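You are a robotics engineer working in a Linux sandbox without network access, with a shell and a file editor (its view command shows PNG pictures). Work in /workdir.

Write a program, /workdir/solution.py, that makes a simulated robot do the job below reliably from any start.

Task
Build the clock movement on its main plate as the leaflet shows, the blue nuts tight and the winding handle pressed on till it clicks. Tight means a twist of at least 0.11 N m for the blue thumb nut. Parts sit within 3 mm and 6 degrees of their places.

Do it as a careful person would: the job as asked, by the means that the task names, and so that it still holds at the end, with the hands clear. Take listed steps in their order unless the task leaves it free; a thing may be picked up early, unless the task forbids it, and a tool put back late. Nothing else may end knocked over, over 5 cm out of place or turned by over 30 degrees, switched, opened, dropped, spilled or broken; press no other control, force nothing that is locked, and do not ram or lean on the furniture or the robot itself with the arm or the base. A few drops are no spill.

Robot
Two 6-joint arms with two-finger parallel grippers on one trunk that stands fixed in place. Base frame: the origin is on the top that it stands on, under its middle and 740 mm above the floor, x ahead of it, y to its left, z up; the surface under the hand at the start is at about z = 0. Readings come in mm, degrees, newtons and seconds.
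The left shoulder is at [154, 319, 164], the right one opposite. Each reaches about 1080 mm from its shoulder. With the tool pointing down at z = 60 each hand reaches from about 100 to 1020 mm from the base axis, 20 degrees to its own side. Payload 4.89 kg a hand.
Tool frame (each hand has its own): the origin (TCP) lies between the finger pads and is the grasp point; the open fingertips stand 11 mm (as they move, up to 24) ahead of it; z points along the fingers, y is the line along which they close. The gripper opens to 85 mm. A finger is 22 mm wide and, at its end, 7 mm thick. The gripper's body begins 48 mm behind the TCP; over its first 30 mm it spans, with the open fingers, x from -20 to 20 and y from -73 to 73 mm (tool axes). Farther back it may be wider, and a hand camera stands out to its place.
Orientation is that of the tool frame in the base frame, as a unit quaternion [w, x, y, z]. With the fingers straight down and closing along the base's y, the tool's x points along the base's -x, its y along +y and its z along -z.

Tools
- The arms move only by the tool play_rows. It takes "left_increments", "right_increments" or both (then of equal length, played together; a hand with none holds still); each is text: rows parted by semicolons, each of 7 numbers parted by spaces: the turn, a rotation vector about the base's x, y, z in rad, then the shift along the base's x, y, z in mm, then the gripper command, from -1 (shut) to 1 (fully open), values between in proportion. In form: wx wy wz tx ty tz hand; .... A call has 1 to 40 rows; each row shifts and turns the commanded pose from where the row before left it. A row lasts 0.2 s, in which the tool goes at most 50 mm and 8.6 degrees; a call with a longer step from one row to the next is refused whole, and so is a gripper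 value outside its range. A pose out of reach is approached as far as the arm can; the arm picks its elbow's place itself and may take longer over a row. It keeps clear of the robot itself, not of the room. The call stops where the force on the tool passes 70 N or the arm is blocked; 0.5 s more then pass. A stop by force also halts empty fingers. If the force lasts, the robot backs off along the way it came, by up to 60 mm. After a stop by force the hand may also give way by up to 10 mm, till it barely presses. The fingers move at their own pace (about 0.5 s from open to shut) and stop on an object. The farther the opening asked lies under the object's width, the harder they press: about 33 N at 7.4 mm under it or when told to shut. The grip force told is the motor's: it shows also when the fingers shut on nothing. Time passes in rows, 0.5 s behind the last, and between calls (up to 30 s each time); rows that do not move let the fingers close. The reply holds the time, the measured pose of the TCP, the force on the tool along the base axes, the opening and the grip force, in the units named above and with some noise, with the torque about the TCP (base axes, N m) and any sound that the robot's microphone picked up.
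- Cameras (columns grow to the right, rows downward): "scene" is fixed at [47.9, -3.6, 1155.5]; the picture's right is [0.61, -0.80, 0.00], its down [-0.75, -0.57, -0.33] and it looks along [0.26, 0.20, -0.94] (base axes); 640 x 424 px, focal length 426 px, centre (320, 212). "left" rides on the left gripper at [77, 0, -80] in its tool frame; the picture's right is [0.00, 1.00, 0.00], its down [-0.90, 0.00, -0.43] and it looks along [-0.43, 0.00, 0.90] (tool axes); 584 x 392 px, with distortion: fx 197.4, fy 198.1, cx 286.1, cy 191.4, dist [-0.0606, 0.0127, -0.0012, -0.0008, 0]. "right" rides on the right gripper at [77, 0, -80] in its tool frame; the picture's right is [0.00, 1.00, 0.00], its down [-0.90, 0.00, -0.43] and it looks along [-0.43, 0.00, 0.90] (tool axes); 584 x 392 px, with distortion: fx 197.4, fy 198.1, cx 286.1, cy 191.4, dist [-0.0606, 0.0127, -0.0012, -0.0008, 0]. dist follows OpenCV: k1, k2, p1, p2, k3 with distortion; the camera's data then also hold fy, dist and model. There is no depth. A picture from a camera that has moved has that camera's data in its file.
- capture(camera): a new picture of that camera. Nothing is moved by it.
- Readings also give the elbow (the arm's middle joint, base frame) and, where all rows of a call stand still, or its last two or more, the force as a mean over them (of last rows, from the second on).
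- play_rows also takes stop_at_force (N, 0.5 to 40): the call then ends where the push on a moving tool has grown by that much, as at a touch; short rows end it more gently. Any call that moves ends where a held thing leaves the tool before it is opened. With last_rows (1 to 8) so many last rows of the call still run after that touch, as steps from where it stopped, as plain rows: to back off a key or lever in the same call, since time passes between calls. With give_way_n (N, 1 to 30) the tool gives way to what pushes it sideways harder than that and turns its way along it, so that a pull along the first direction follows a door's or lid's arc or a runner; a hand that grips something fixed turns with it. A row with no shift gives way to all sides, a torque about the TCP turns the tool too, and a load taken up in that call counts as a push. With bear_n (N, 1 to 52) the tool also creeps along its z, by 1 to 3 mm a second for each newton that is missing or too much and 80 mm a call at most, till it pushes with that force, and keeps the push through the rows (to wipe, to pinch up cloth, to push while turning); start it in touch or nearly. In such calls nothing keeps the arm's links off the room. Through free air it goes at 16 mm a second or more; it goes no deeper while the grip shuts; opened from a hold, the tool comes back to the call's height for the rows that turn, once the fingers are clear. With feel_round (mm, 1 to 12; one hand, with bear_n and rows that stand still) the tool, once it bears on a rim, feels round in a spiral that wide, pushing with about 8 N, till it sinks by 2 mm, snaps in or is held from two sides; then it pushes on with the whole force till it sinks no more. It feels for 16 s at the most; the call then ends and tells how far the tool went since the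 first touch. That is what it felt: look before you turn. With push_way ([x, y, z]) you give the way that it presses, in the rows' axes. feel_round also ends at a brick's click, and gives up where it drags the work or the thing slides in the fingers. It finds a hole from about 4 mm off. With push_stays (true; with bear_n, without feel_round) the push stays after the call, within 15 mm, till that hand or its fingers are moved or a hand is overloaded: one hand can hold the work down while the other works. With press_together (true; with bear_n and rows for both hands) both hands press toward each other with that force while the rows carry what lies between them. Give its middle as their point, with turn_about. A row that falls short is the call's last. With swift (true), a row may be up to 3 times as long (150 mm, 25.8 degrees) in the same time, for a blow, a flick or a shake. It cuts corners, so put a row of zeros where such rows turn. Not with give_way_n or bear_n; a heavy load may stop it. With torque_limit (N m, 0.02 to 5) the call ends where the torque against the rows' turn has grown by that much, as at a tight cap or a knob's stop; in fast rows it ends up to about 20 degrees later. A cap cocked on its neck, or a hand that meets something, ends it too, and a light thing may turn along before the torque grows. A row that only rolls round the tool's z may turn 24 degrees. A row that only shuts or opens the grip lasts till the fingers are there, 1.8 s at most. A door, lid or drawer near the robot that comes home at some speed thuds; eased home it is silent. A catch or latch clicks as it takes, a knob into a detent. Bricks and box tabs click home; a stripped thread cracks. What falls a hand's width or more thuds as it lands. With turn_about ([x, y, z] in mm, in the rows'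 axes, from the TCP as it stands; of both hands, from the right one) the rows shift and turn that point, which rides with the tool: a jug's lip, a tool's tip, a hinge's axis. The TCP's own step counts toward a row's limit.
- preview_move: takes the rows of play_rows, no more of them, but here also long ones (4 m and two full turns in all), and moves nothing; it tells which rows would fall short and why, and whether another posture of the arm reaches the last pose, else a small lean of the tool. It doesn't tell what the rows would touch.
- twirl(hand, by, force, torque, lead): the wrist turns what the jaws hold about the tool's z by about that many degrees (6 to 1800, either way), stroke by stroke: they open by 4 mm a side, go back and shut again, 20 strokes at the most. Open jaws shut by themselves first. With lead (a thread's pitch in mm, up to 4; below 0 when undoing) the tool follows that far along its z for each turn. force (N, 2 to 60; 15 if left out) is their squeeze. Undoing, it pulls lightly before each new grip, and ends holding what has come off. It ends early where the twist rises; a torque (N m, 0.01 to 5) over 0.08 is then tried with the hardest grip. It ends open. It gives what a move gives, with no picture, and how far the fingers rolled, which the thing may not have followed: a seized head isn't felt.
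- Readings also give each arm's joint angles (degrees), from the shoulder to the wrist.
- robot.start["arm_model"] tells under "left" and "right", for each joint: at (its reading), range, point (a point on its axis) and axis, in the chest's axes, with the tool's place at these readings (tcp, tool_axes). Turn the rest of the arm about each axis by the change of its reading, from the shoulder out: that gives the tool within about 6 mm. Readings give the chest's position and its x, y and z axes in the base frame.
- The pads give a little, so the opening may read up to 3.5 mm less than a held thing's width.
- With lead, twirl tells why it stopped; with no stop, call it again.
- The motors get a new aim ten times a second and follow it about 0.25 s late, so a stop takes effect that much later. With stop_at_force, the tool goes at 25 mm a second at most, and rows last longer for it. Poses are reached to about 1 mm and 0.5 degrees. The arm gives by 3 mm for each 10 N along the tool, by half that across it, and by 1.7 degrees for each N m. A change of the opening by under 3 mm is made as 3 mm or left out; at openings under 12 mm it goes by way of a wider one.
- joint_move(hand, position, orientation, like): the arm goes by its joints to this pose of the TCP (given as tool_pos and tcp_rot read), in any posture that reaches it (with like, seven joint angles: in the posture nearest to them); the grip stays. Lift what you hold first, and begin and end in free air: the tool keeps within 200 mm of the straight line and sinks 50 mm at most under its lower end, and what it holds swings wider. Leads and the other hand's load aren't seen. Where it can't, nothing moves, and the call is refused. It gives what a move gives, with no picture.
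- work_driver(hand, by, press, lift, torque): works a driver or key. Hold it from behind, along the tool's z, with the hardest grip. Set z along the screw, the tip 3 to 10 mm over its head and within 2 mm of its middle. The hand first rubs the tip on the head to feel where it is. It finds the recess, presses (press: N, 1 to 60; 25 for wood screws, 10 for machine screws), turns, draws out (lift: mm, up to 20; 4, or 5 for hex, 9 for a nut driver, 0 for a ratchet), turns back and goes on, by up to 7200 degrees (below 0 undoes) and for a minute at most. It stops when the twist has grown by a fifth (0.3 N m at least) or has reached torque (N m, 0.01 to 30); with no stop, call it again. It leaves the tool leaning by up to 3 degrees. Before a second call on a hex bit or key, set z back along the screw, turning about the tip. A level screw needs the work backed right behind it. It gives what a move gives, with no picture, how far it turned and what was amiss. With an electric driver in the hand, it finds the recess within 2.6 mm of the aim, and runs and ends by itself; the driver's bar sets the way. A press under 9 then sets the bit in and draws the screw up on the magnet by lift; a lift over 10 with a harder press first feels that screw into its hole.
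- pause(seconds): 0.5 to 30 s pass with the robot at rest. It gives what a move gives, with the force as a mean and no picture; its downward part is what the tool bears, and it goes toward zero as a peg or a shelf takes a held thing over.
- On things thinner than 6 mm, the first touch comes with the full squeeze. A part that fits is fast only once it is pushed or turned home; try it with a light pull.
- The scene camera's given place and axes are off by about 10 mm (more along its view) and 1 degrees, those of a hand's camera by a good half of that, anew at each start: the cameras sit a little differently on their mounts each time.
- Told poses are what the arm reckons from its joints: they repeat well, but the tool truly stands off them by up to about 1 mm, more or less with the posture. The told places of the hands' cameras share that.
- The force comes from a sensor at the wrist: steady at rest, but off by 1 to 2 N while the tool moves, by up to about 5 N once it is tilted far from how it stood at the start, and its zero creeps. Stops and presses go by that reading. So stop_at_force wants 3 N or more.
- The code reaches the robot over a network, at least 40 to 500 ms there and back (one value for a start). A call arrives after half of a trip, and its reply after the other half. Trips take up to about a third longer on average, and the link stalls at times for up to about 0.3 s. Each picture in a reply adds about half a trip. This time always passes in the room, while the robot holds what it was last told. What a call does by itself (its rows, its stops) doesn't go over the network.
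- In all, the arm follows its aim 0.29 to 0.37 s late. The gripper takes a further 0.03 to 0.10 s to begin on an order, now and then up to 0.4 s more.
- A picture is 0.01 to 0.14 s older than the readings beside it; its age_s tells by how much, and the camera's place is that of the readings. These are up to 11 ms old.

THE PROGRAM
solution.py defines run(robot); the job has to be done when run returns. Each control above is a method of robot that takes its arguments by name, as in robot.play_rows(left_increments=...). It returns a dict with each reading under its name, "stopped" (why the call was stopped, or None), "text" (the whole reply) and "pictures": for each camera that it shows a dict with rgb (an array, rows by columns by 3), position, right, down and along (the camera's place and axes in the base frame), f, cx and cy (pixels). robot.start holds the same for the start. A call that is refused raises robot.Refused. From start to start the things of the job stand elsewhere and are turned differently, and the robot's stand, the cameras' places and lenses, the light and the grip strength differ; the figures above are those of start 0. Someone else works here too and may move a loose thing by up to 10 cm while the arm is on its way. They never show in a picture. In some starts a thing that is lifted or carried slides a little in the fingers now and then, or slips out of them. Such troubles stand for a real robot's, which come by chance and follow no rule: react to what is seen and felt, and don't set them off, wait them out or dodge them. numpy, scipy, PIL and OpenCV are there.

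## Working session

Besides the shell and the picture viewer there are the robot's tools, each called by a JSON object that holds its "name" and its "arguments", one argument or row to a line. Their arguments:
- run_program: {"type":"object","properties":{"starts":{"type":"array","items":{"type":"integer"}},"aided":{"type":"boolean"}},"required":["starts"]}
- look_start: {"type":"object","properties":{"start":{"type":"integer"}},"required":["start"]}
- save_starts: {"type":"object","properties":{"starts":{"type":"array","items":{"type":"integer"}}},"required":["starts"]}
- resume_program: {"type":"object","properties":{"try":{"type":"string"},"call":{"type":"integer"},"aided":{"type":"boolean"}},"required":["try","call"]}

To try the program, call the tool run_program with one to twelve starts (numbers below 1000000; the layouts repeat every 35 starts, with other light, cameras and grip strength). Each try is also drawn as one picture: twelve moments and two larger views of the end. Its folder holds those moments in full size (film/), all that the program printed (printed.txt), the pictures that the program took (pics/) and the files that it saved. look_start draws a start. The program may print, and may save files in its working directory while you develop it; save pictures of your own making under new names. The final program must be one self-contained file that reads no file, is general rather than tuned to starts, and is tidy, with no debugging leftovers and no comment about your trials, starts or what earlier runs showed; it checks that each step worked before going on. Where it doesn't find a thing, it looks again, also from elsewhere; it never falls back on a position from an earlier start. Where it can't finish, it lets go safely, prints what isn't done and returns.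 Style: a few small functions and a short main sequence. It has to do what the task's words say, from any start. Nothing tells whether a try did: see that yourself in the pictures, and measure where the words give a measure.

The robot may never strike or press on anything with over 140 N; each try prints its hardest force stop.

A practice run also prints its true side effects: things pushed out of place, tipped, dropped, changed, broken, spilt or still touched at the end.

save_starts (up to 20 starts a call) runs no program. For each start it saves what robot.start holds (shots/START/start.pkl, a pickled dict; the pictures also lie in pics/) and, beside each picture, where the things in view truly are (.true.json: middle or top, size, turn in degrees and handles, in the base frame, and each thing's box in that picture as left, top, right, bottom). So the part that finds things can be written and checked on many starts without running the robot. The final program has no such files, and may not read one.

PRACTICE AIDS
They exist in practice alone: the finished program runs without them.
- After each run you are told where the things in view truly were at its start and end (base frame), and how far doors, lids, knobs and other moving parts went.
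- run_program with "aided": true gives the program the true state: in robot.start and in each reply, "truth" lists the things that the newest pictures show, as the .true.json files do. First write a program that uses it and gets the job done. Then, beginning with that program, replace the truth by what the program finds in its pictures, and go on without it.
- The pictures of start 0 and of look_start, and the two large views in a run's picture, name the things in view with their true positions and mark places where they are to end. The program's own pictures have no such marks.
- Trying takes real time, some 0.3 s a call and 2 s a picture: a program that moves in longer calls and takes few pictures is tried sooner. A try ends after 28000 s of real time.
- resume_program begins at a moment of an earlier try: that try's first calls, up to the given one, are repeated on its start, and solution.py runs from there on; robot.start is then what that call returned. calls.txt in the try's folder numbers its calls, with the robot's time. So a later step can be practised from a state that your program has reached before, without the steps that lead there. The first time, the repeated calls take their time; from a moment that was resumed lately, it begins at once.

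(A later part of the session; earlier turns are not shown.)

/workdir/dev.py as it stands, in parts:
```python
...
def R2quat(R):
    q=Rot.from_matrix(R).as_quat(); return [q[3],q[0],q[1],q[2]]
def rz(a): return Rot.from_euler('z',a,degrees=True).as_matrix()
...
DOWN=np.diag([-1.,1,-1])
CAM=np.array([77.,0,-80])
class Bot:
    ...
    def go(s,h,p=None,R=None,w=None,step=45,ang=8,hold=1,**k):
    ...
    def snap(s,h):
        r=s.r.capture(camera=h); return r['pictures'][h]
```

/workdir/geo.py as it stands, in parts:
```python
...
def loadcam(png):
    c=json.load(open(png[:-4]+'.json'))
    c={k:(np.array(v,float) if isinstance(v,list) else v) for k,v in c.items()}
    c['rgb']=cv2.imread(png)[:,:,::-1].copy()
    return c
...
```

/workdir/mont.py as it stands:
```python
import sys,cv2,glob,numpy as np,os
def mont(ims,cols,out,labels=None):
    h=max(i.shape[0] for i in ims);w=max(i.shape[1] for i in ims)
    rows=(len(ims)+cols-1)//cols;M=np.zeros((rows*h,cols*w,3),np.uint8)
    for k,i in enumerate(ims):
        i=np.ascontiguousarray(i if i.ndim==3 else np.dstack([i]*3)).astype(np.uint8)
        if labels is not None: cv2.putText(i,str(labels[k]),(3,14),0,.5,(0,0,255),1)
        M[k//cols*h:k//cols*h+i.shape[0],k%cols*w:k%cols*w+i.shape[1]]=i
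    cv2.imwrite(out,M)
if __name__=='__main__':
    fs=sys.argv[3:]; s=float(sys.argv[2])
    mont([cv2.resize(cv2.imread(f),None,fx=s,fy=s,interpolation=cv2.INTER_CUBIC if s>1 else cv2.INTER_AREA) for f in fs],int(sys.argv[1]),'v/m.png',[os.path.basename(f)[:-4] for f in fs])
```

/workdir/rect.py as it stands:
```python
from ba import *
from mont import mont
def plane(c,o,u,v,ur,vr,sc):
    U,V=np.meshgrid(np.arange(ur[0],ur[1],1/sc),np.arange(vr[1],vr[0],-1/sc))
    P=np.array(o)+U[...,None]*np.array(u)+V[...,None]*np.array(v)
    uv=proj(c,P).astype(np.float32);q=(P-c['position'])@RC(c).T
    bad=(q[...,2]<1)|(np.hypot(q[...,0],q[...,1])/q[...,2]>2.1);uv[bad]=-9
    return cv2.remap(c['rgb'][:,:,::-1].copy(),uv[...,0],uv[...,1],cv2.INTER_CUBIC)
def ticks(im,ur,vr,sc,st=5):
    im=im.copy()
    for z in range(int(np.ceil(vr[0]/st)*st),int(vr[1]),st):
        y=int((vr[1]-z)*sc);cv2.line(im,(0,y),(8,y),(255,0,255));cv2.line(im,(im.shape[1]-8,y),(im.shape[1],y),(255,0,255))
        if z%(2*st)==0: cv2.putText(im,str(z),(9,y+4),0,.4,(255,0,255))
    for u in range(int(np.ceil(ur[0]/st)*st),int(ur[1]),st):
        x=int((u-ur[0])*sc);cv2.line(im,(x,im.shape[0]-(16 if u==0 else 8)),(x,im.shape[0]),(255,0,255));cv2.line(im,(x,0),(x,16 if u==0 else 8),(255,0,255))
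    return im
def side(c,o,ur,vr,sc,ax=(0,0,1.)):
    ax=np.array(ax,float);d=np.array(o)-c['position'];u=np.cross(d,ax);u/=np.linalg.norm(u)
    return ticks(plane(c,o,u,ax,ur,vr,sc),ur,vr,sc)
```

View /workdir/v/m.png

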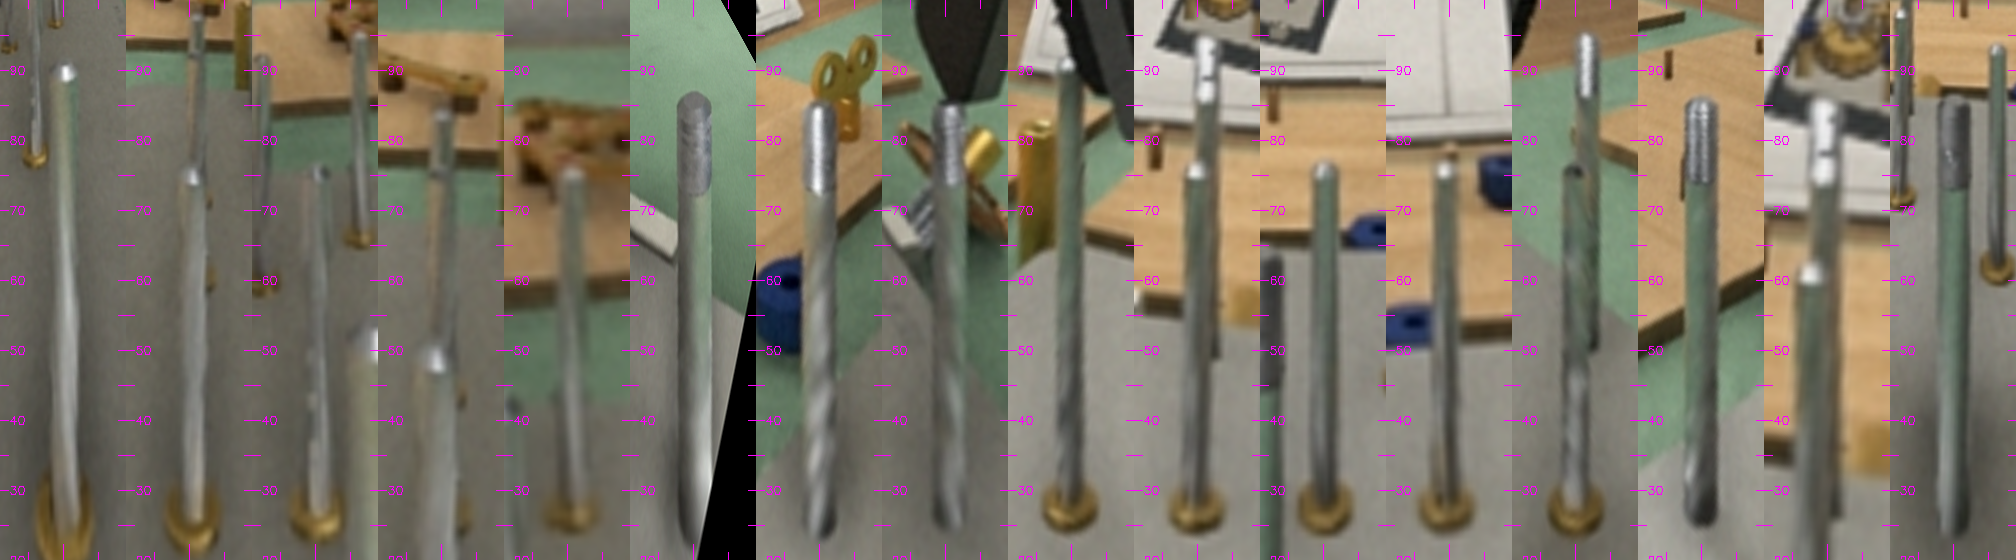

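```bash
cd /workdir
cat > solution.py <<'E'
import sys; sys.path.insert(0,'/workdir')
from dev import *
def run(robot):
    b=Bot(robot)
    z=np.array([.5,-.866,0]);x=np.array([0,0,1.]);RL=np.c_[x,np.cross(z,x),z];PL=np.array([400,0,260.])
    cam=PL+RL@CAM
    def jm(h,p,R,**k):
        b.last=robot.joint_move(hand=h,position=list(map(float,p)),orientation=[float(v) for v in R2quat(R)],**k)
    def park():
        b.go('left',[400,250,330],RL); b.go('left',[350,500,330],DOWN); b.go('left',[100,850,330],rz(90)@DOWN)
    def unpark():
        b.go('left',[350,500,330],DOWN); b.go('left',[400,250,330],RL); b.go('left',PL,RL)
    b.go('left',[100,850,330],rz(90)@DOWN)
    parts=[('barrel',[126,311,42],0),('centre',[308,314,50],0),('fourth',[226,394,50],0),('escape',[341,412,42],0),('fork',[479,290,50],0),('balance',[402,258,50],0),('pillar',[310,-74,44],0),('nut',[461,27,21],0)]
    h='right'
    for name,top,yaw in parts:
        top=np.array(top,float)
        R=rz(70 if top[1]>100 else 0)@DOWN
        b.go(h,[380,-50,200],R); b.go(h,top+[0,0,100],R,w=30); b.go(h,top+[0,0,45],R,hold=2); b.snap(h)
        b.go(h,top+[0,0,15],R,hold=2); b.snap(h)
        r=b.go(h,top+[0,0,15],R,w=0,hold=2); r=b.go(h,w=0,hold=2)
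        if name=='barrel':
            b.snap(h)
        b.go(h,w=30,hold=3)
        G=top+[0,0,14]
        b.go(h,G,R,hold=2)
        r=b.go(h,w=0,hold=4); print(name,r['right_grip_width'],r['right_gripper_force'],r['right_ft_force'],r['right_tool_pos'])
        b.go(h,G+[0,0,20],R,step=10); b.snap(h)
        b.go(h,G+[0,0,120],R)
        R2=rz(120)@DOWN
        b.go(h,[440,-150,380],R2)
        unpark()
        for dz in (25,55):
            r=b.go(h,cam+z*75+[0,0,dz],R2,hold=2); print(r['right_tool_pos']); b.snap('left')
        if name in('fork','balance'):
            r=b.go(h,cam+z*95+[0,0,25],R2); r=b.go(h,cam+z*95+[0,0,25],rz(180)@DOWN,hold=2); b.snap('left')
        b.go(h,[440,-150,380],R2)
        park()
        b.go(h,[380,-50,200],R);b.go(h,G+[0,0,100],R); b.go(h,G+[0,0,4],R); b.go(h,G,R,step=2); b.go(h,w=30,hold=3); b.go(h,G+[0,0,100],R)
E
```

```text
(no output)
```

{"name": "run_program", "arguments": {
  "starts": [0]
}}

```text
start 0: the program ran to its end; ended at 617 s after 267 calls; force stops 0; side effects: none; picture: runs/007_start0/film.png
truly, at the start (base frame, mm): mainspring barrel middle [126.0, 311.0, 21.0], turned -10.0 degrees; centre wheel middle [308.0, 314.0, 29.0], turned -37.0 degrees; third wheel middle [201.0, -23.0, 16.0], turned 137.0 degrees; escape wheel middle [341.0, 412.0, 21.0], turned 172.0 degrees; pallet fork middle [479.0, 290.0, 29.0], turned -92.0 degrees; balance wheel middle [402.0, 258.0, 29.0], turned -90.0 degrees; ratchet wheel middle [501.0, 347.0, 11.0], turned -103.0 degrees; barrel bridge middle [389.0, -183.0, 20.0], turned -82.0 degrees; train bridge middle [228.0, -228.0, 20.0], turned -82.0 degrees; brass pillar middle [310.0, -74.0, 22.0], turned 165.0 degrees; brass pillar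 middle [521.0, -36.0, 15.0], turned -40.0 degrees; brass pillar middle [372.0, 183.0, 22.0], turned 127.0 degrees; brass pillar middle [374.0, 107.0, 10.0], turned 65.0 degrees; blue thumb nut middle [386.0, 60.0, 7.0], turned 46.0 degrees; blue thumb nut middle [461.0, 27.0, 15.0], turned -76.0 degrees; blue thumb nut middle [156.0, 162.0, 7.0], turned 178.0 degrees
truly, at the end (base frame, mm): mainspring barrel middle [126.0, 311.0, 21.0], turned -10.0 degrees; centre wheel middle [308.0, 311.0, 29.0], turned -41.0 degrees; third wheel middle [201.0, -23.0, 16.0], turned 137.0 degrees; fourth wheel middle [226.0, 391.0, 29.0], turned 165.0 degrees; escape wheel middle [341.0, 412.0, 21.0], turned 172.0 degrees; pallet fork middle [477.0, 286.0, 29.0], turned -90.0 degrees; balance wheel middle [401.0, 253.0, 29.0], turned -104.0 degrees; ratchet wheel middle [505.0, 344.0, 10.0], turned -91.0 degrees; barrel bridge middle [389.0, -183.0, 20.0], turned -82.0 degrees; train bridge middle [228.0, -228.0, 20.0], turned -82.0 degrees; brass pillar middle [311.0, -75.0, 22.0], turned 160.0 degrees; brass pillar middle [521.0, -36.0, 14.0], turned -40.0 degrees; brass pillar middle [372.0, 183.0, 22.0], turned 127.0 degrees; brass pillar middle [374.0, 107.0, 10.0], turned 65.0 degrees; blue thumb nut middle [386.0, 60.0, 7.0], turned 46.0 degrees; blue thumb nut middle [460.0, 27.0, 15.0], turned -74.0 degrees
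barrel 0.0 26.6 [0.0, 0.0, 0.7] [128.6, 306.7, 117.6]
[397.3, 4.9, 361.0]
[398.0, 4.2, 392.4]
centre 11.5 32.8 [-0.1, 0.4, 3.6] [308.1, 314.5, 64.6]
[397.1, 4.5, 362.5]
[398.0, 4.9, 392.0]
fourth 0.0 26.4 [-0.1, -0.2, 0.7] [250.7, 322.0, 158.4]
[397.4, 4.4, 361.9]
[398.1, 4.6, 391.9]
escape 0.0 26.7 [0.1, -0.2, 0.4] [342.8, 390.9, 144.4]
[397.2, 4.3, 362.1]
[398.1, 4.6, 392.1]
fork 11.5 33.0 [-0.8, -0.4, 4.2] [478.6, 290.4, 65.5]
[397.5, 4.3, 362.1]
[397.7, 4.0, 391.7]
balance 11.5 32.8 [-1.2, 0.9, 30.1] [402.6, 259.2, 69.8]
[397.7, 5.1, 361.9]
[396.8, 4.5, 392.4]
pillar 11.5 32.6 [-0.8, 0.0, 1.1] [310.0, -73.7, 58.1]
[397.9, 4.6, 362.3]
[397.7, 4.4, 391.8]
nut 17.0 33.2 [-0.5, -0.3, 2.0] [460.8, 27.1, 35.5]
[397.2, 4.6, 362.2]
[397.4, 4.5, 391.9]
```

```bash
cd /workdir; ls runs; ls runs/007_start0/pics | grep png | tr '\n' ' '; python3 mont.py 6 0.55 $(ls runs/007_start0/pics/*.png | tail -n +4)
```

```text
002_start1
004_start0
005_start0
006_start0
007_start0
000_left.png 000_right.png 000_scene.png 006_right.png 009_right.png 012_right.png 018_right.png 028_left.png 031_left.png 052_right.png 054_right.png 063_right.png 072_left.png 075_left.png 092_right.png 095_right.png 103_right.png 111_left.png 114_left.png 132_right.png 134_right.png 142_right.png 150_left.png 152_left.png 170_right.png 172_right.png 180_right.png 188_left.png 190_left.png 193_left.png 209_right.png 211_right.png 219_right.png 226_left.png 228_left.png 232_left.png 247_right.png 249_right.png 257_right.png 265_left.png 267_left.png 282_right.png 284_right.png 291_right.png 299_left.png 301_left.png 
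```

View /workdir/v/m.png

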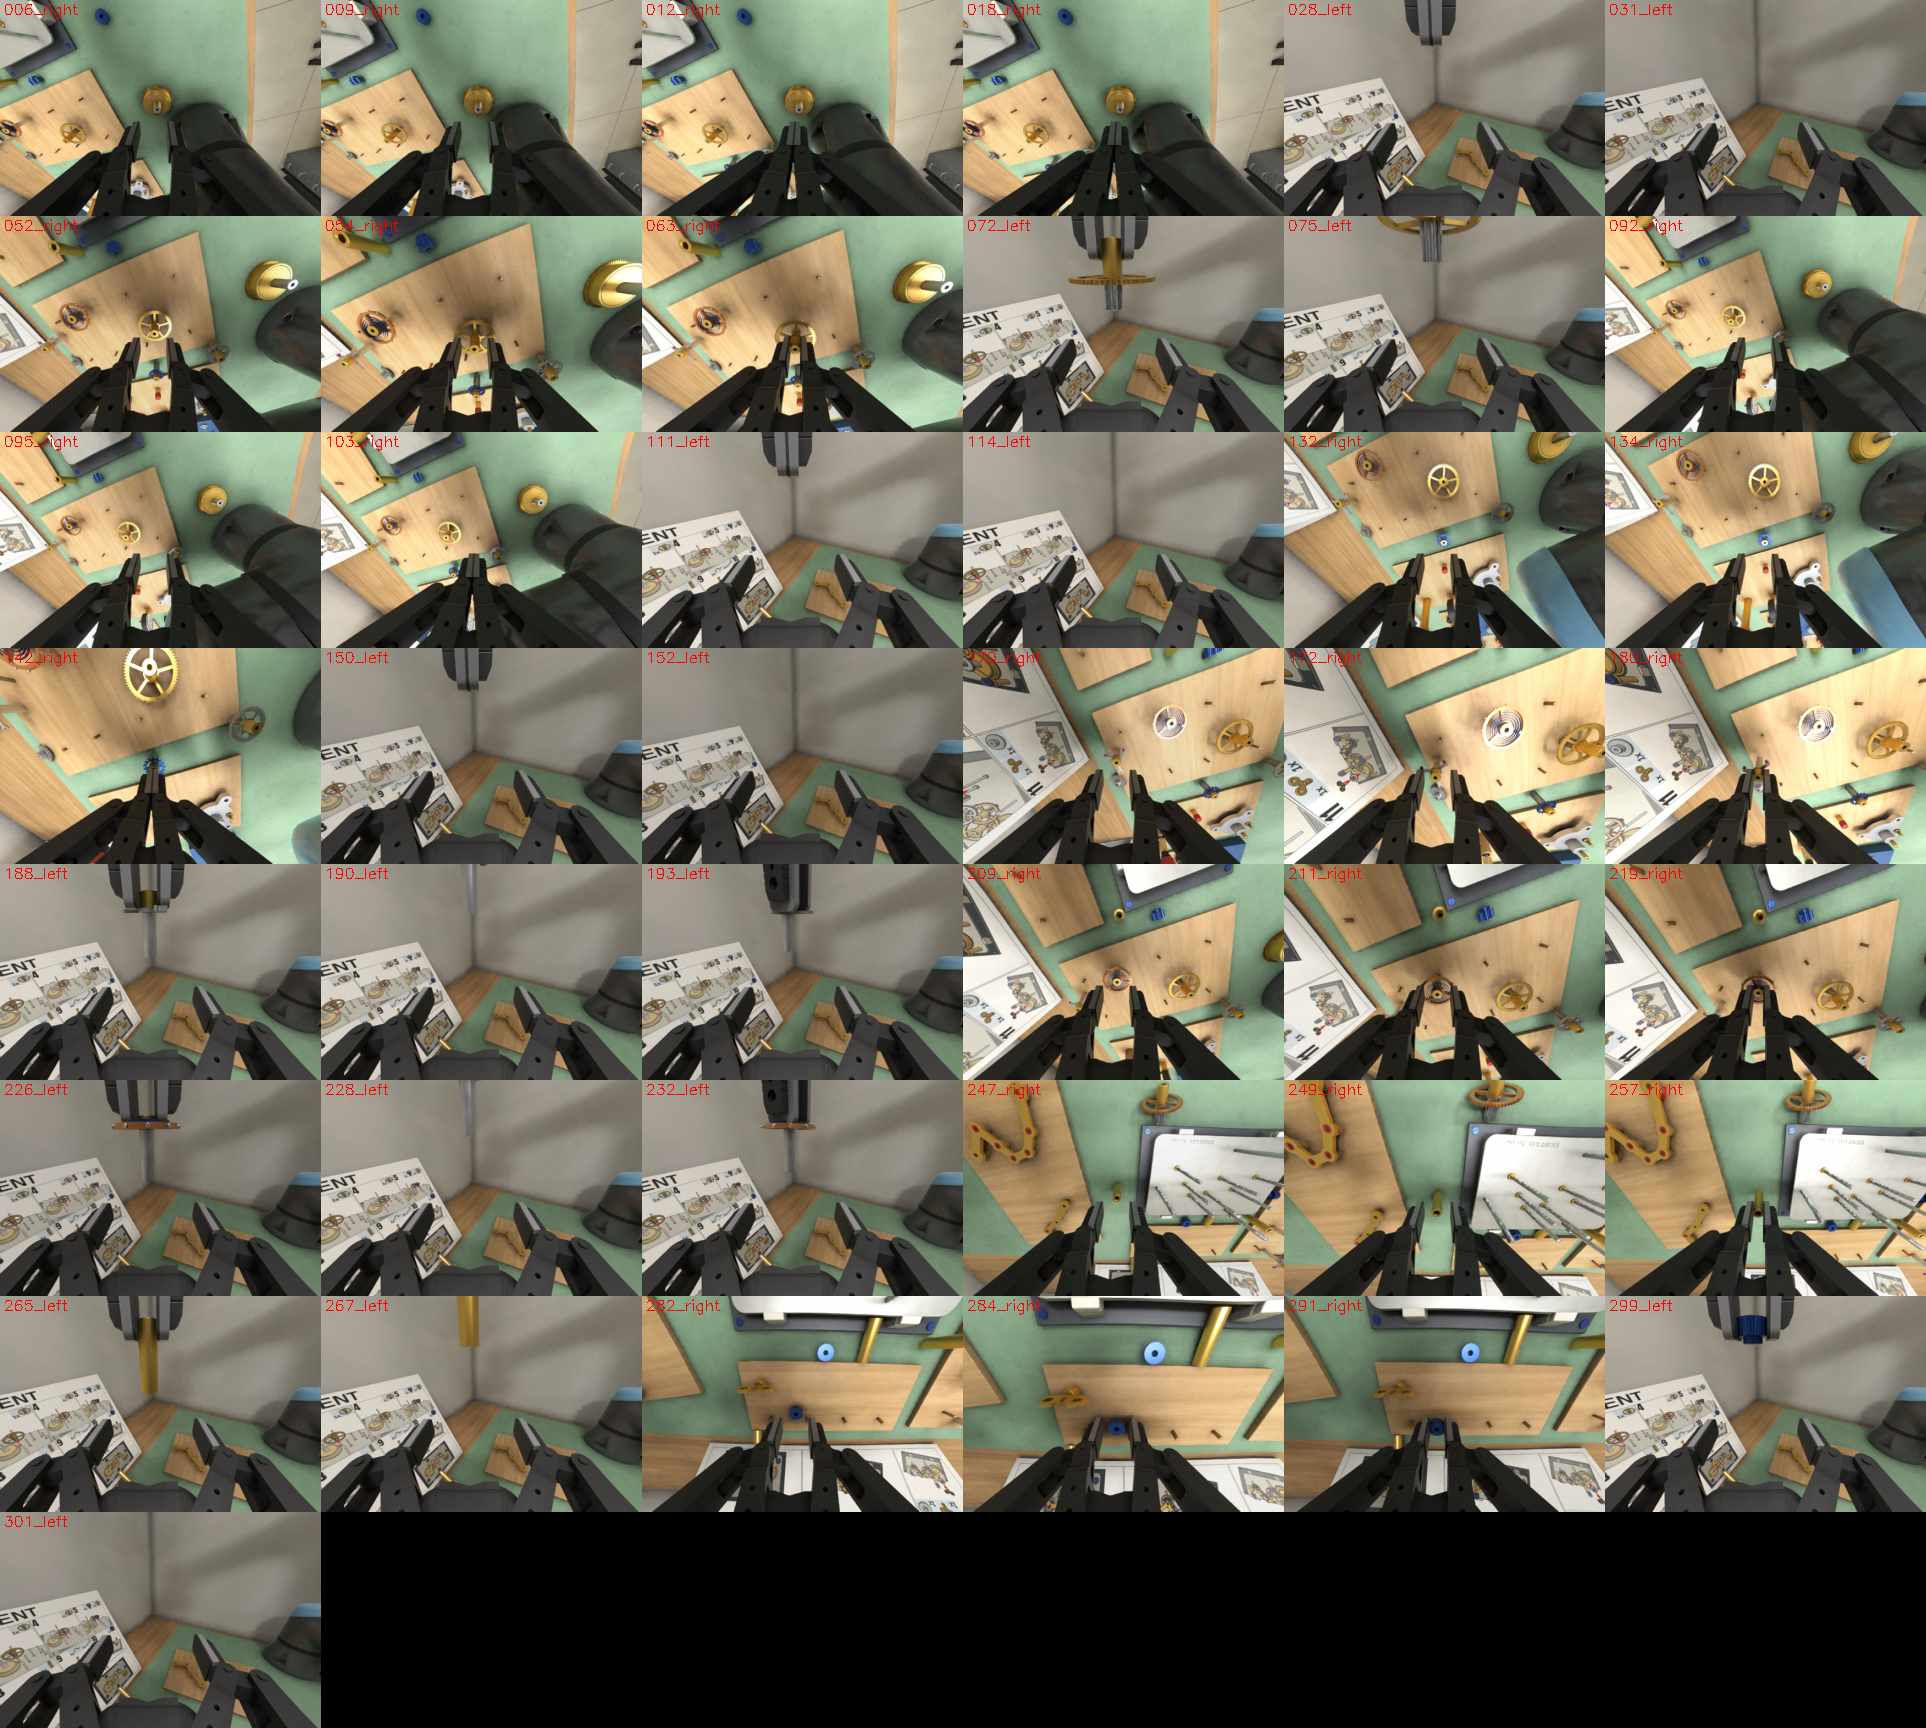

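```bash
cd /workdir; cat > t.py <<'E'
from rect import *
P='runs/007_start0/pics/'
out=[]
for k,tcp in (('072',[397.1,4.5,362.5]),('188',[397.5,4.3,362.1]),('226',[397.7,5.1,361.9]),('265',[397.9,4.6,362.3]),('299',[397.2,4.6,362.2]),('028',[397.3,4.9,361.0])):
    out.append(side(loadcam(P+k+'_left.png'),tcp,(-32,32),(-62,-2),9))
mont(out,3,'v/m.png')
E
python3 t.py
```

```text
(no output)
```

View /workdir/v/m.png

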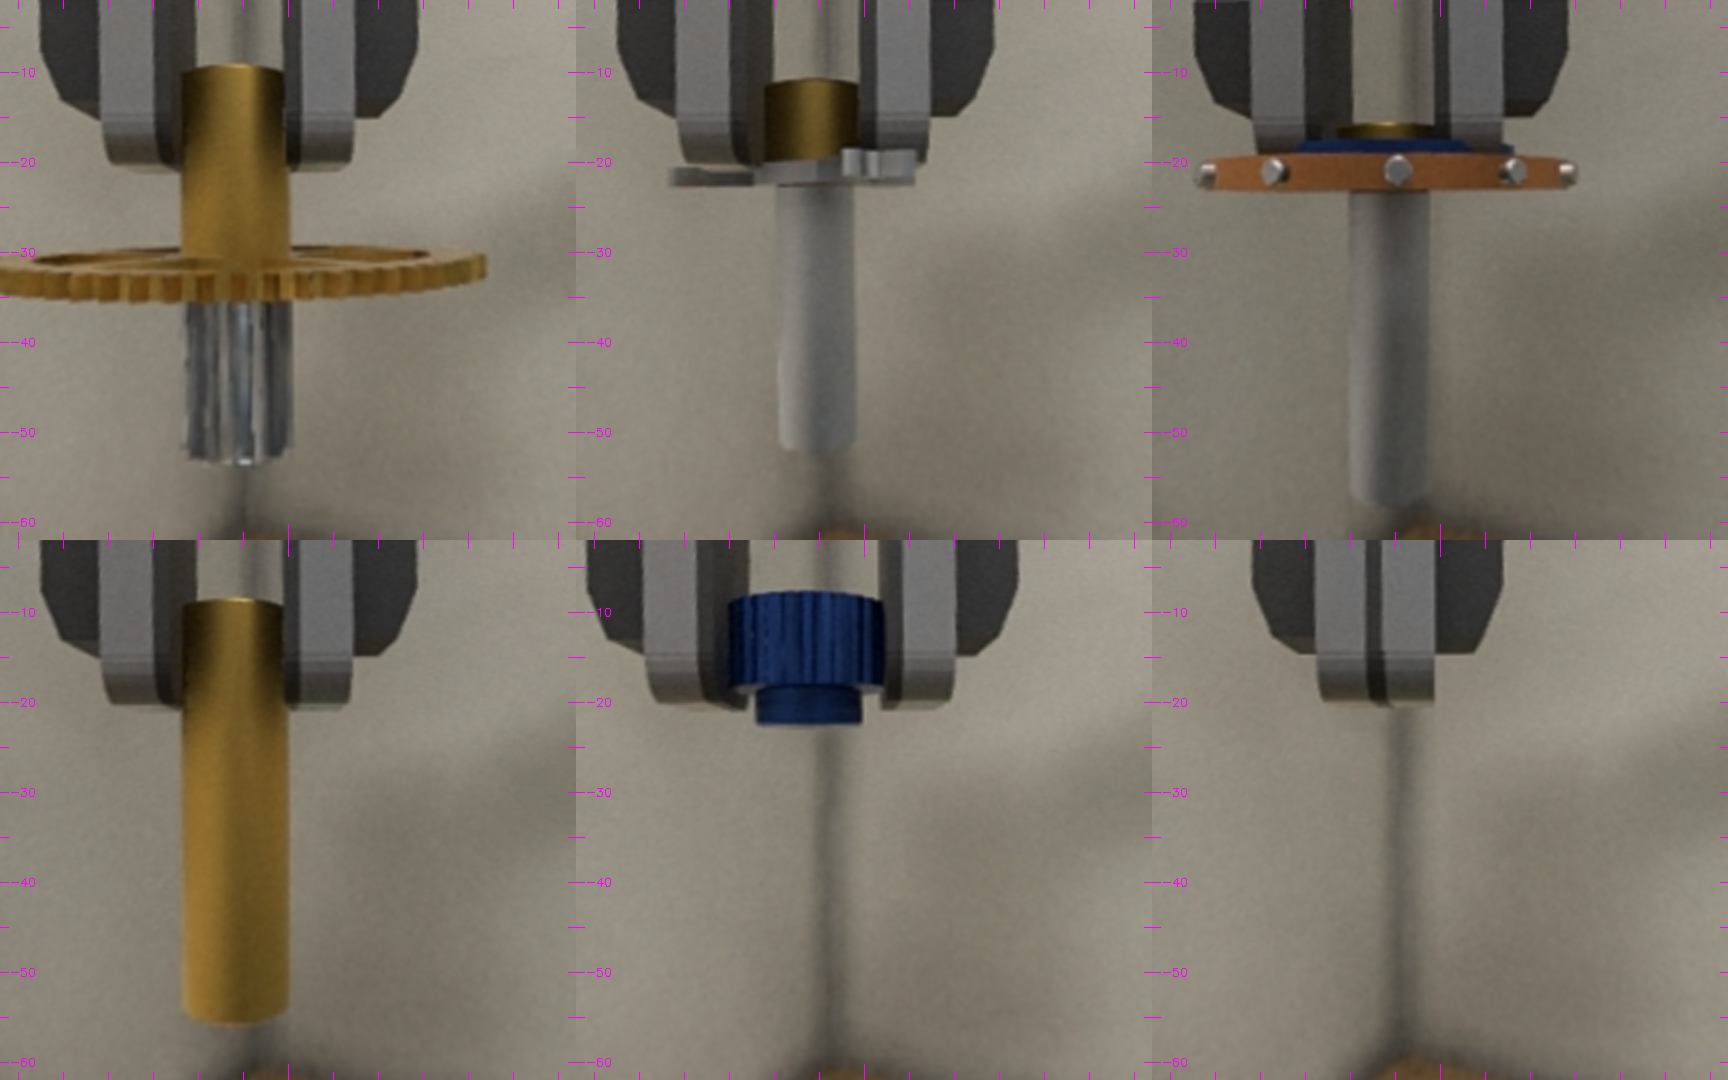

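```bash
cd /workdir
stat -c '%y %n' runs/007_start0/solution.py runs/007_start0/film.png solution.py runs/007_start0/pics/000_left.png runs/007_start0/pics/301_left.png; cat > t.py <<'E'
from rect import *
import pickle
out=[]
for s in range(35):
    c=loadcam(f'shots/{s}/pics/000_scene.png')
    im=plane(c,[0,0,5],[0,-1,0],[1,0,0],(-520,750),(-60,720),.3)
    for y in(420,-420): cv2.circle(im,(int((520-y)*.3),int(660*.3)),22,(0,0,255),1)
    out.append(im)
mont(out,5,'v/m.png',list(range(35)))
print([[int(v) for v in loadcam(f'shots/{s}/pics/000_scene.png')['position']] for s in range(35)])
E
python3 t.py
```

```text
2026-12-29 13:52:42.884477850 +0000 runs/007_start0/solution.py
1970-01-01 00:00:00.000000000 +0000 runs/007_start0/film.png
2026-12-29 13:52:31.872975034 +0000 solution.py
1970-01-01 00:00:00.000000000 +0000 runs/007_start0/pics/000_left.png
1970-01-01 00:00:00.000000000 +0000 runs/007_start0/pics/301_left.png
[[47, -3, 1155], [98, -15, 1093], [-116, -25, 1356], [-100, -48, 1053], [106, -23, 1033], [6, 126, 1068], [-28, -138, 1037], [95, 53, 1048], [62, 857, 542], [-20, -252, 1055], [-8, 62, 1060], [-8, -172, 1135], [61, -40, 1087], [-5, 742, 464], [-23, 78, 1151], [63, -360, 1058], [14, -99, 1125], [76, -125, 1125], [96, 195, 1082], [-48, -26, 1046], [61, -223, 1090], [28, 775, 726], [-28, 19, 1093], [44, 25, 1118], [18, -13, 1041], [-102, -38, 830], [4, -76, 1053], [-63, -115, 1059], [23, 50, 1062], [-188, -48, 1364], [3, 52, 1052], [143, 153, 1008], [91, -80, 1043], [-94, -14, 828], [63, -127, 1117]]
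```

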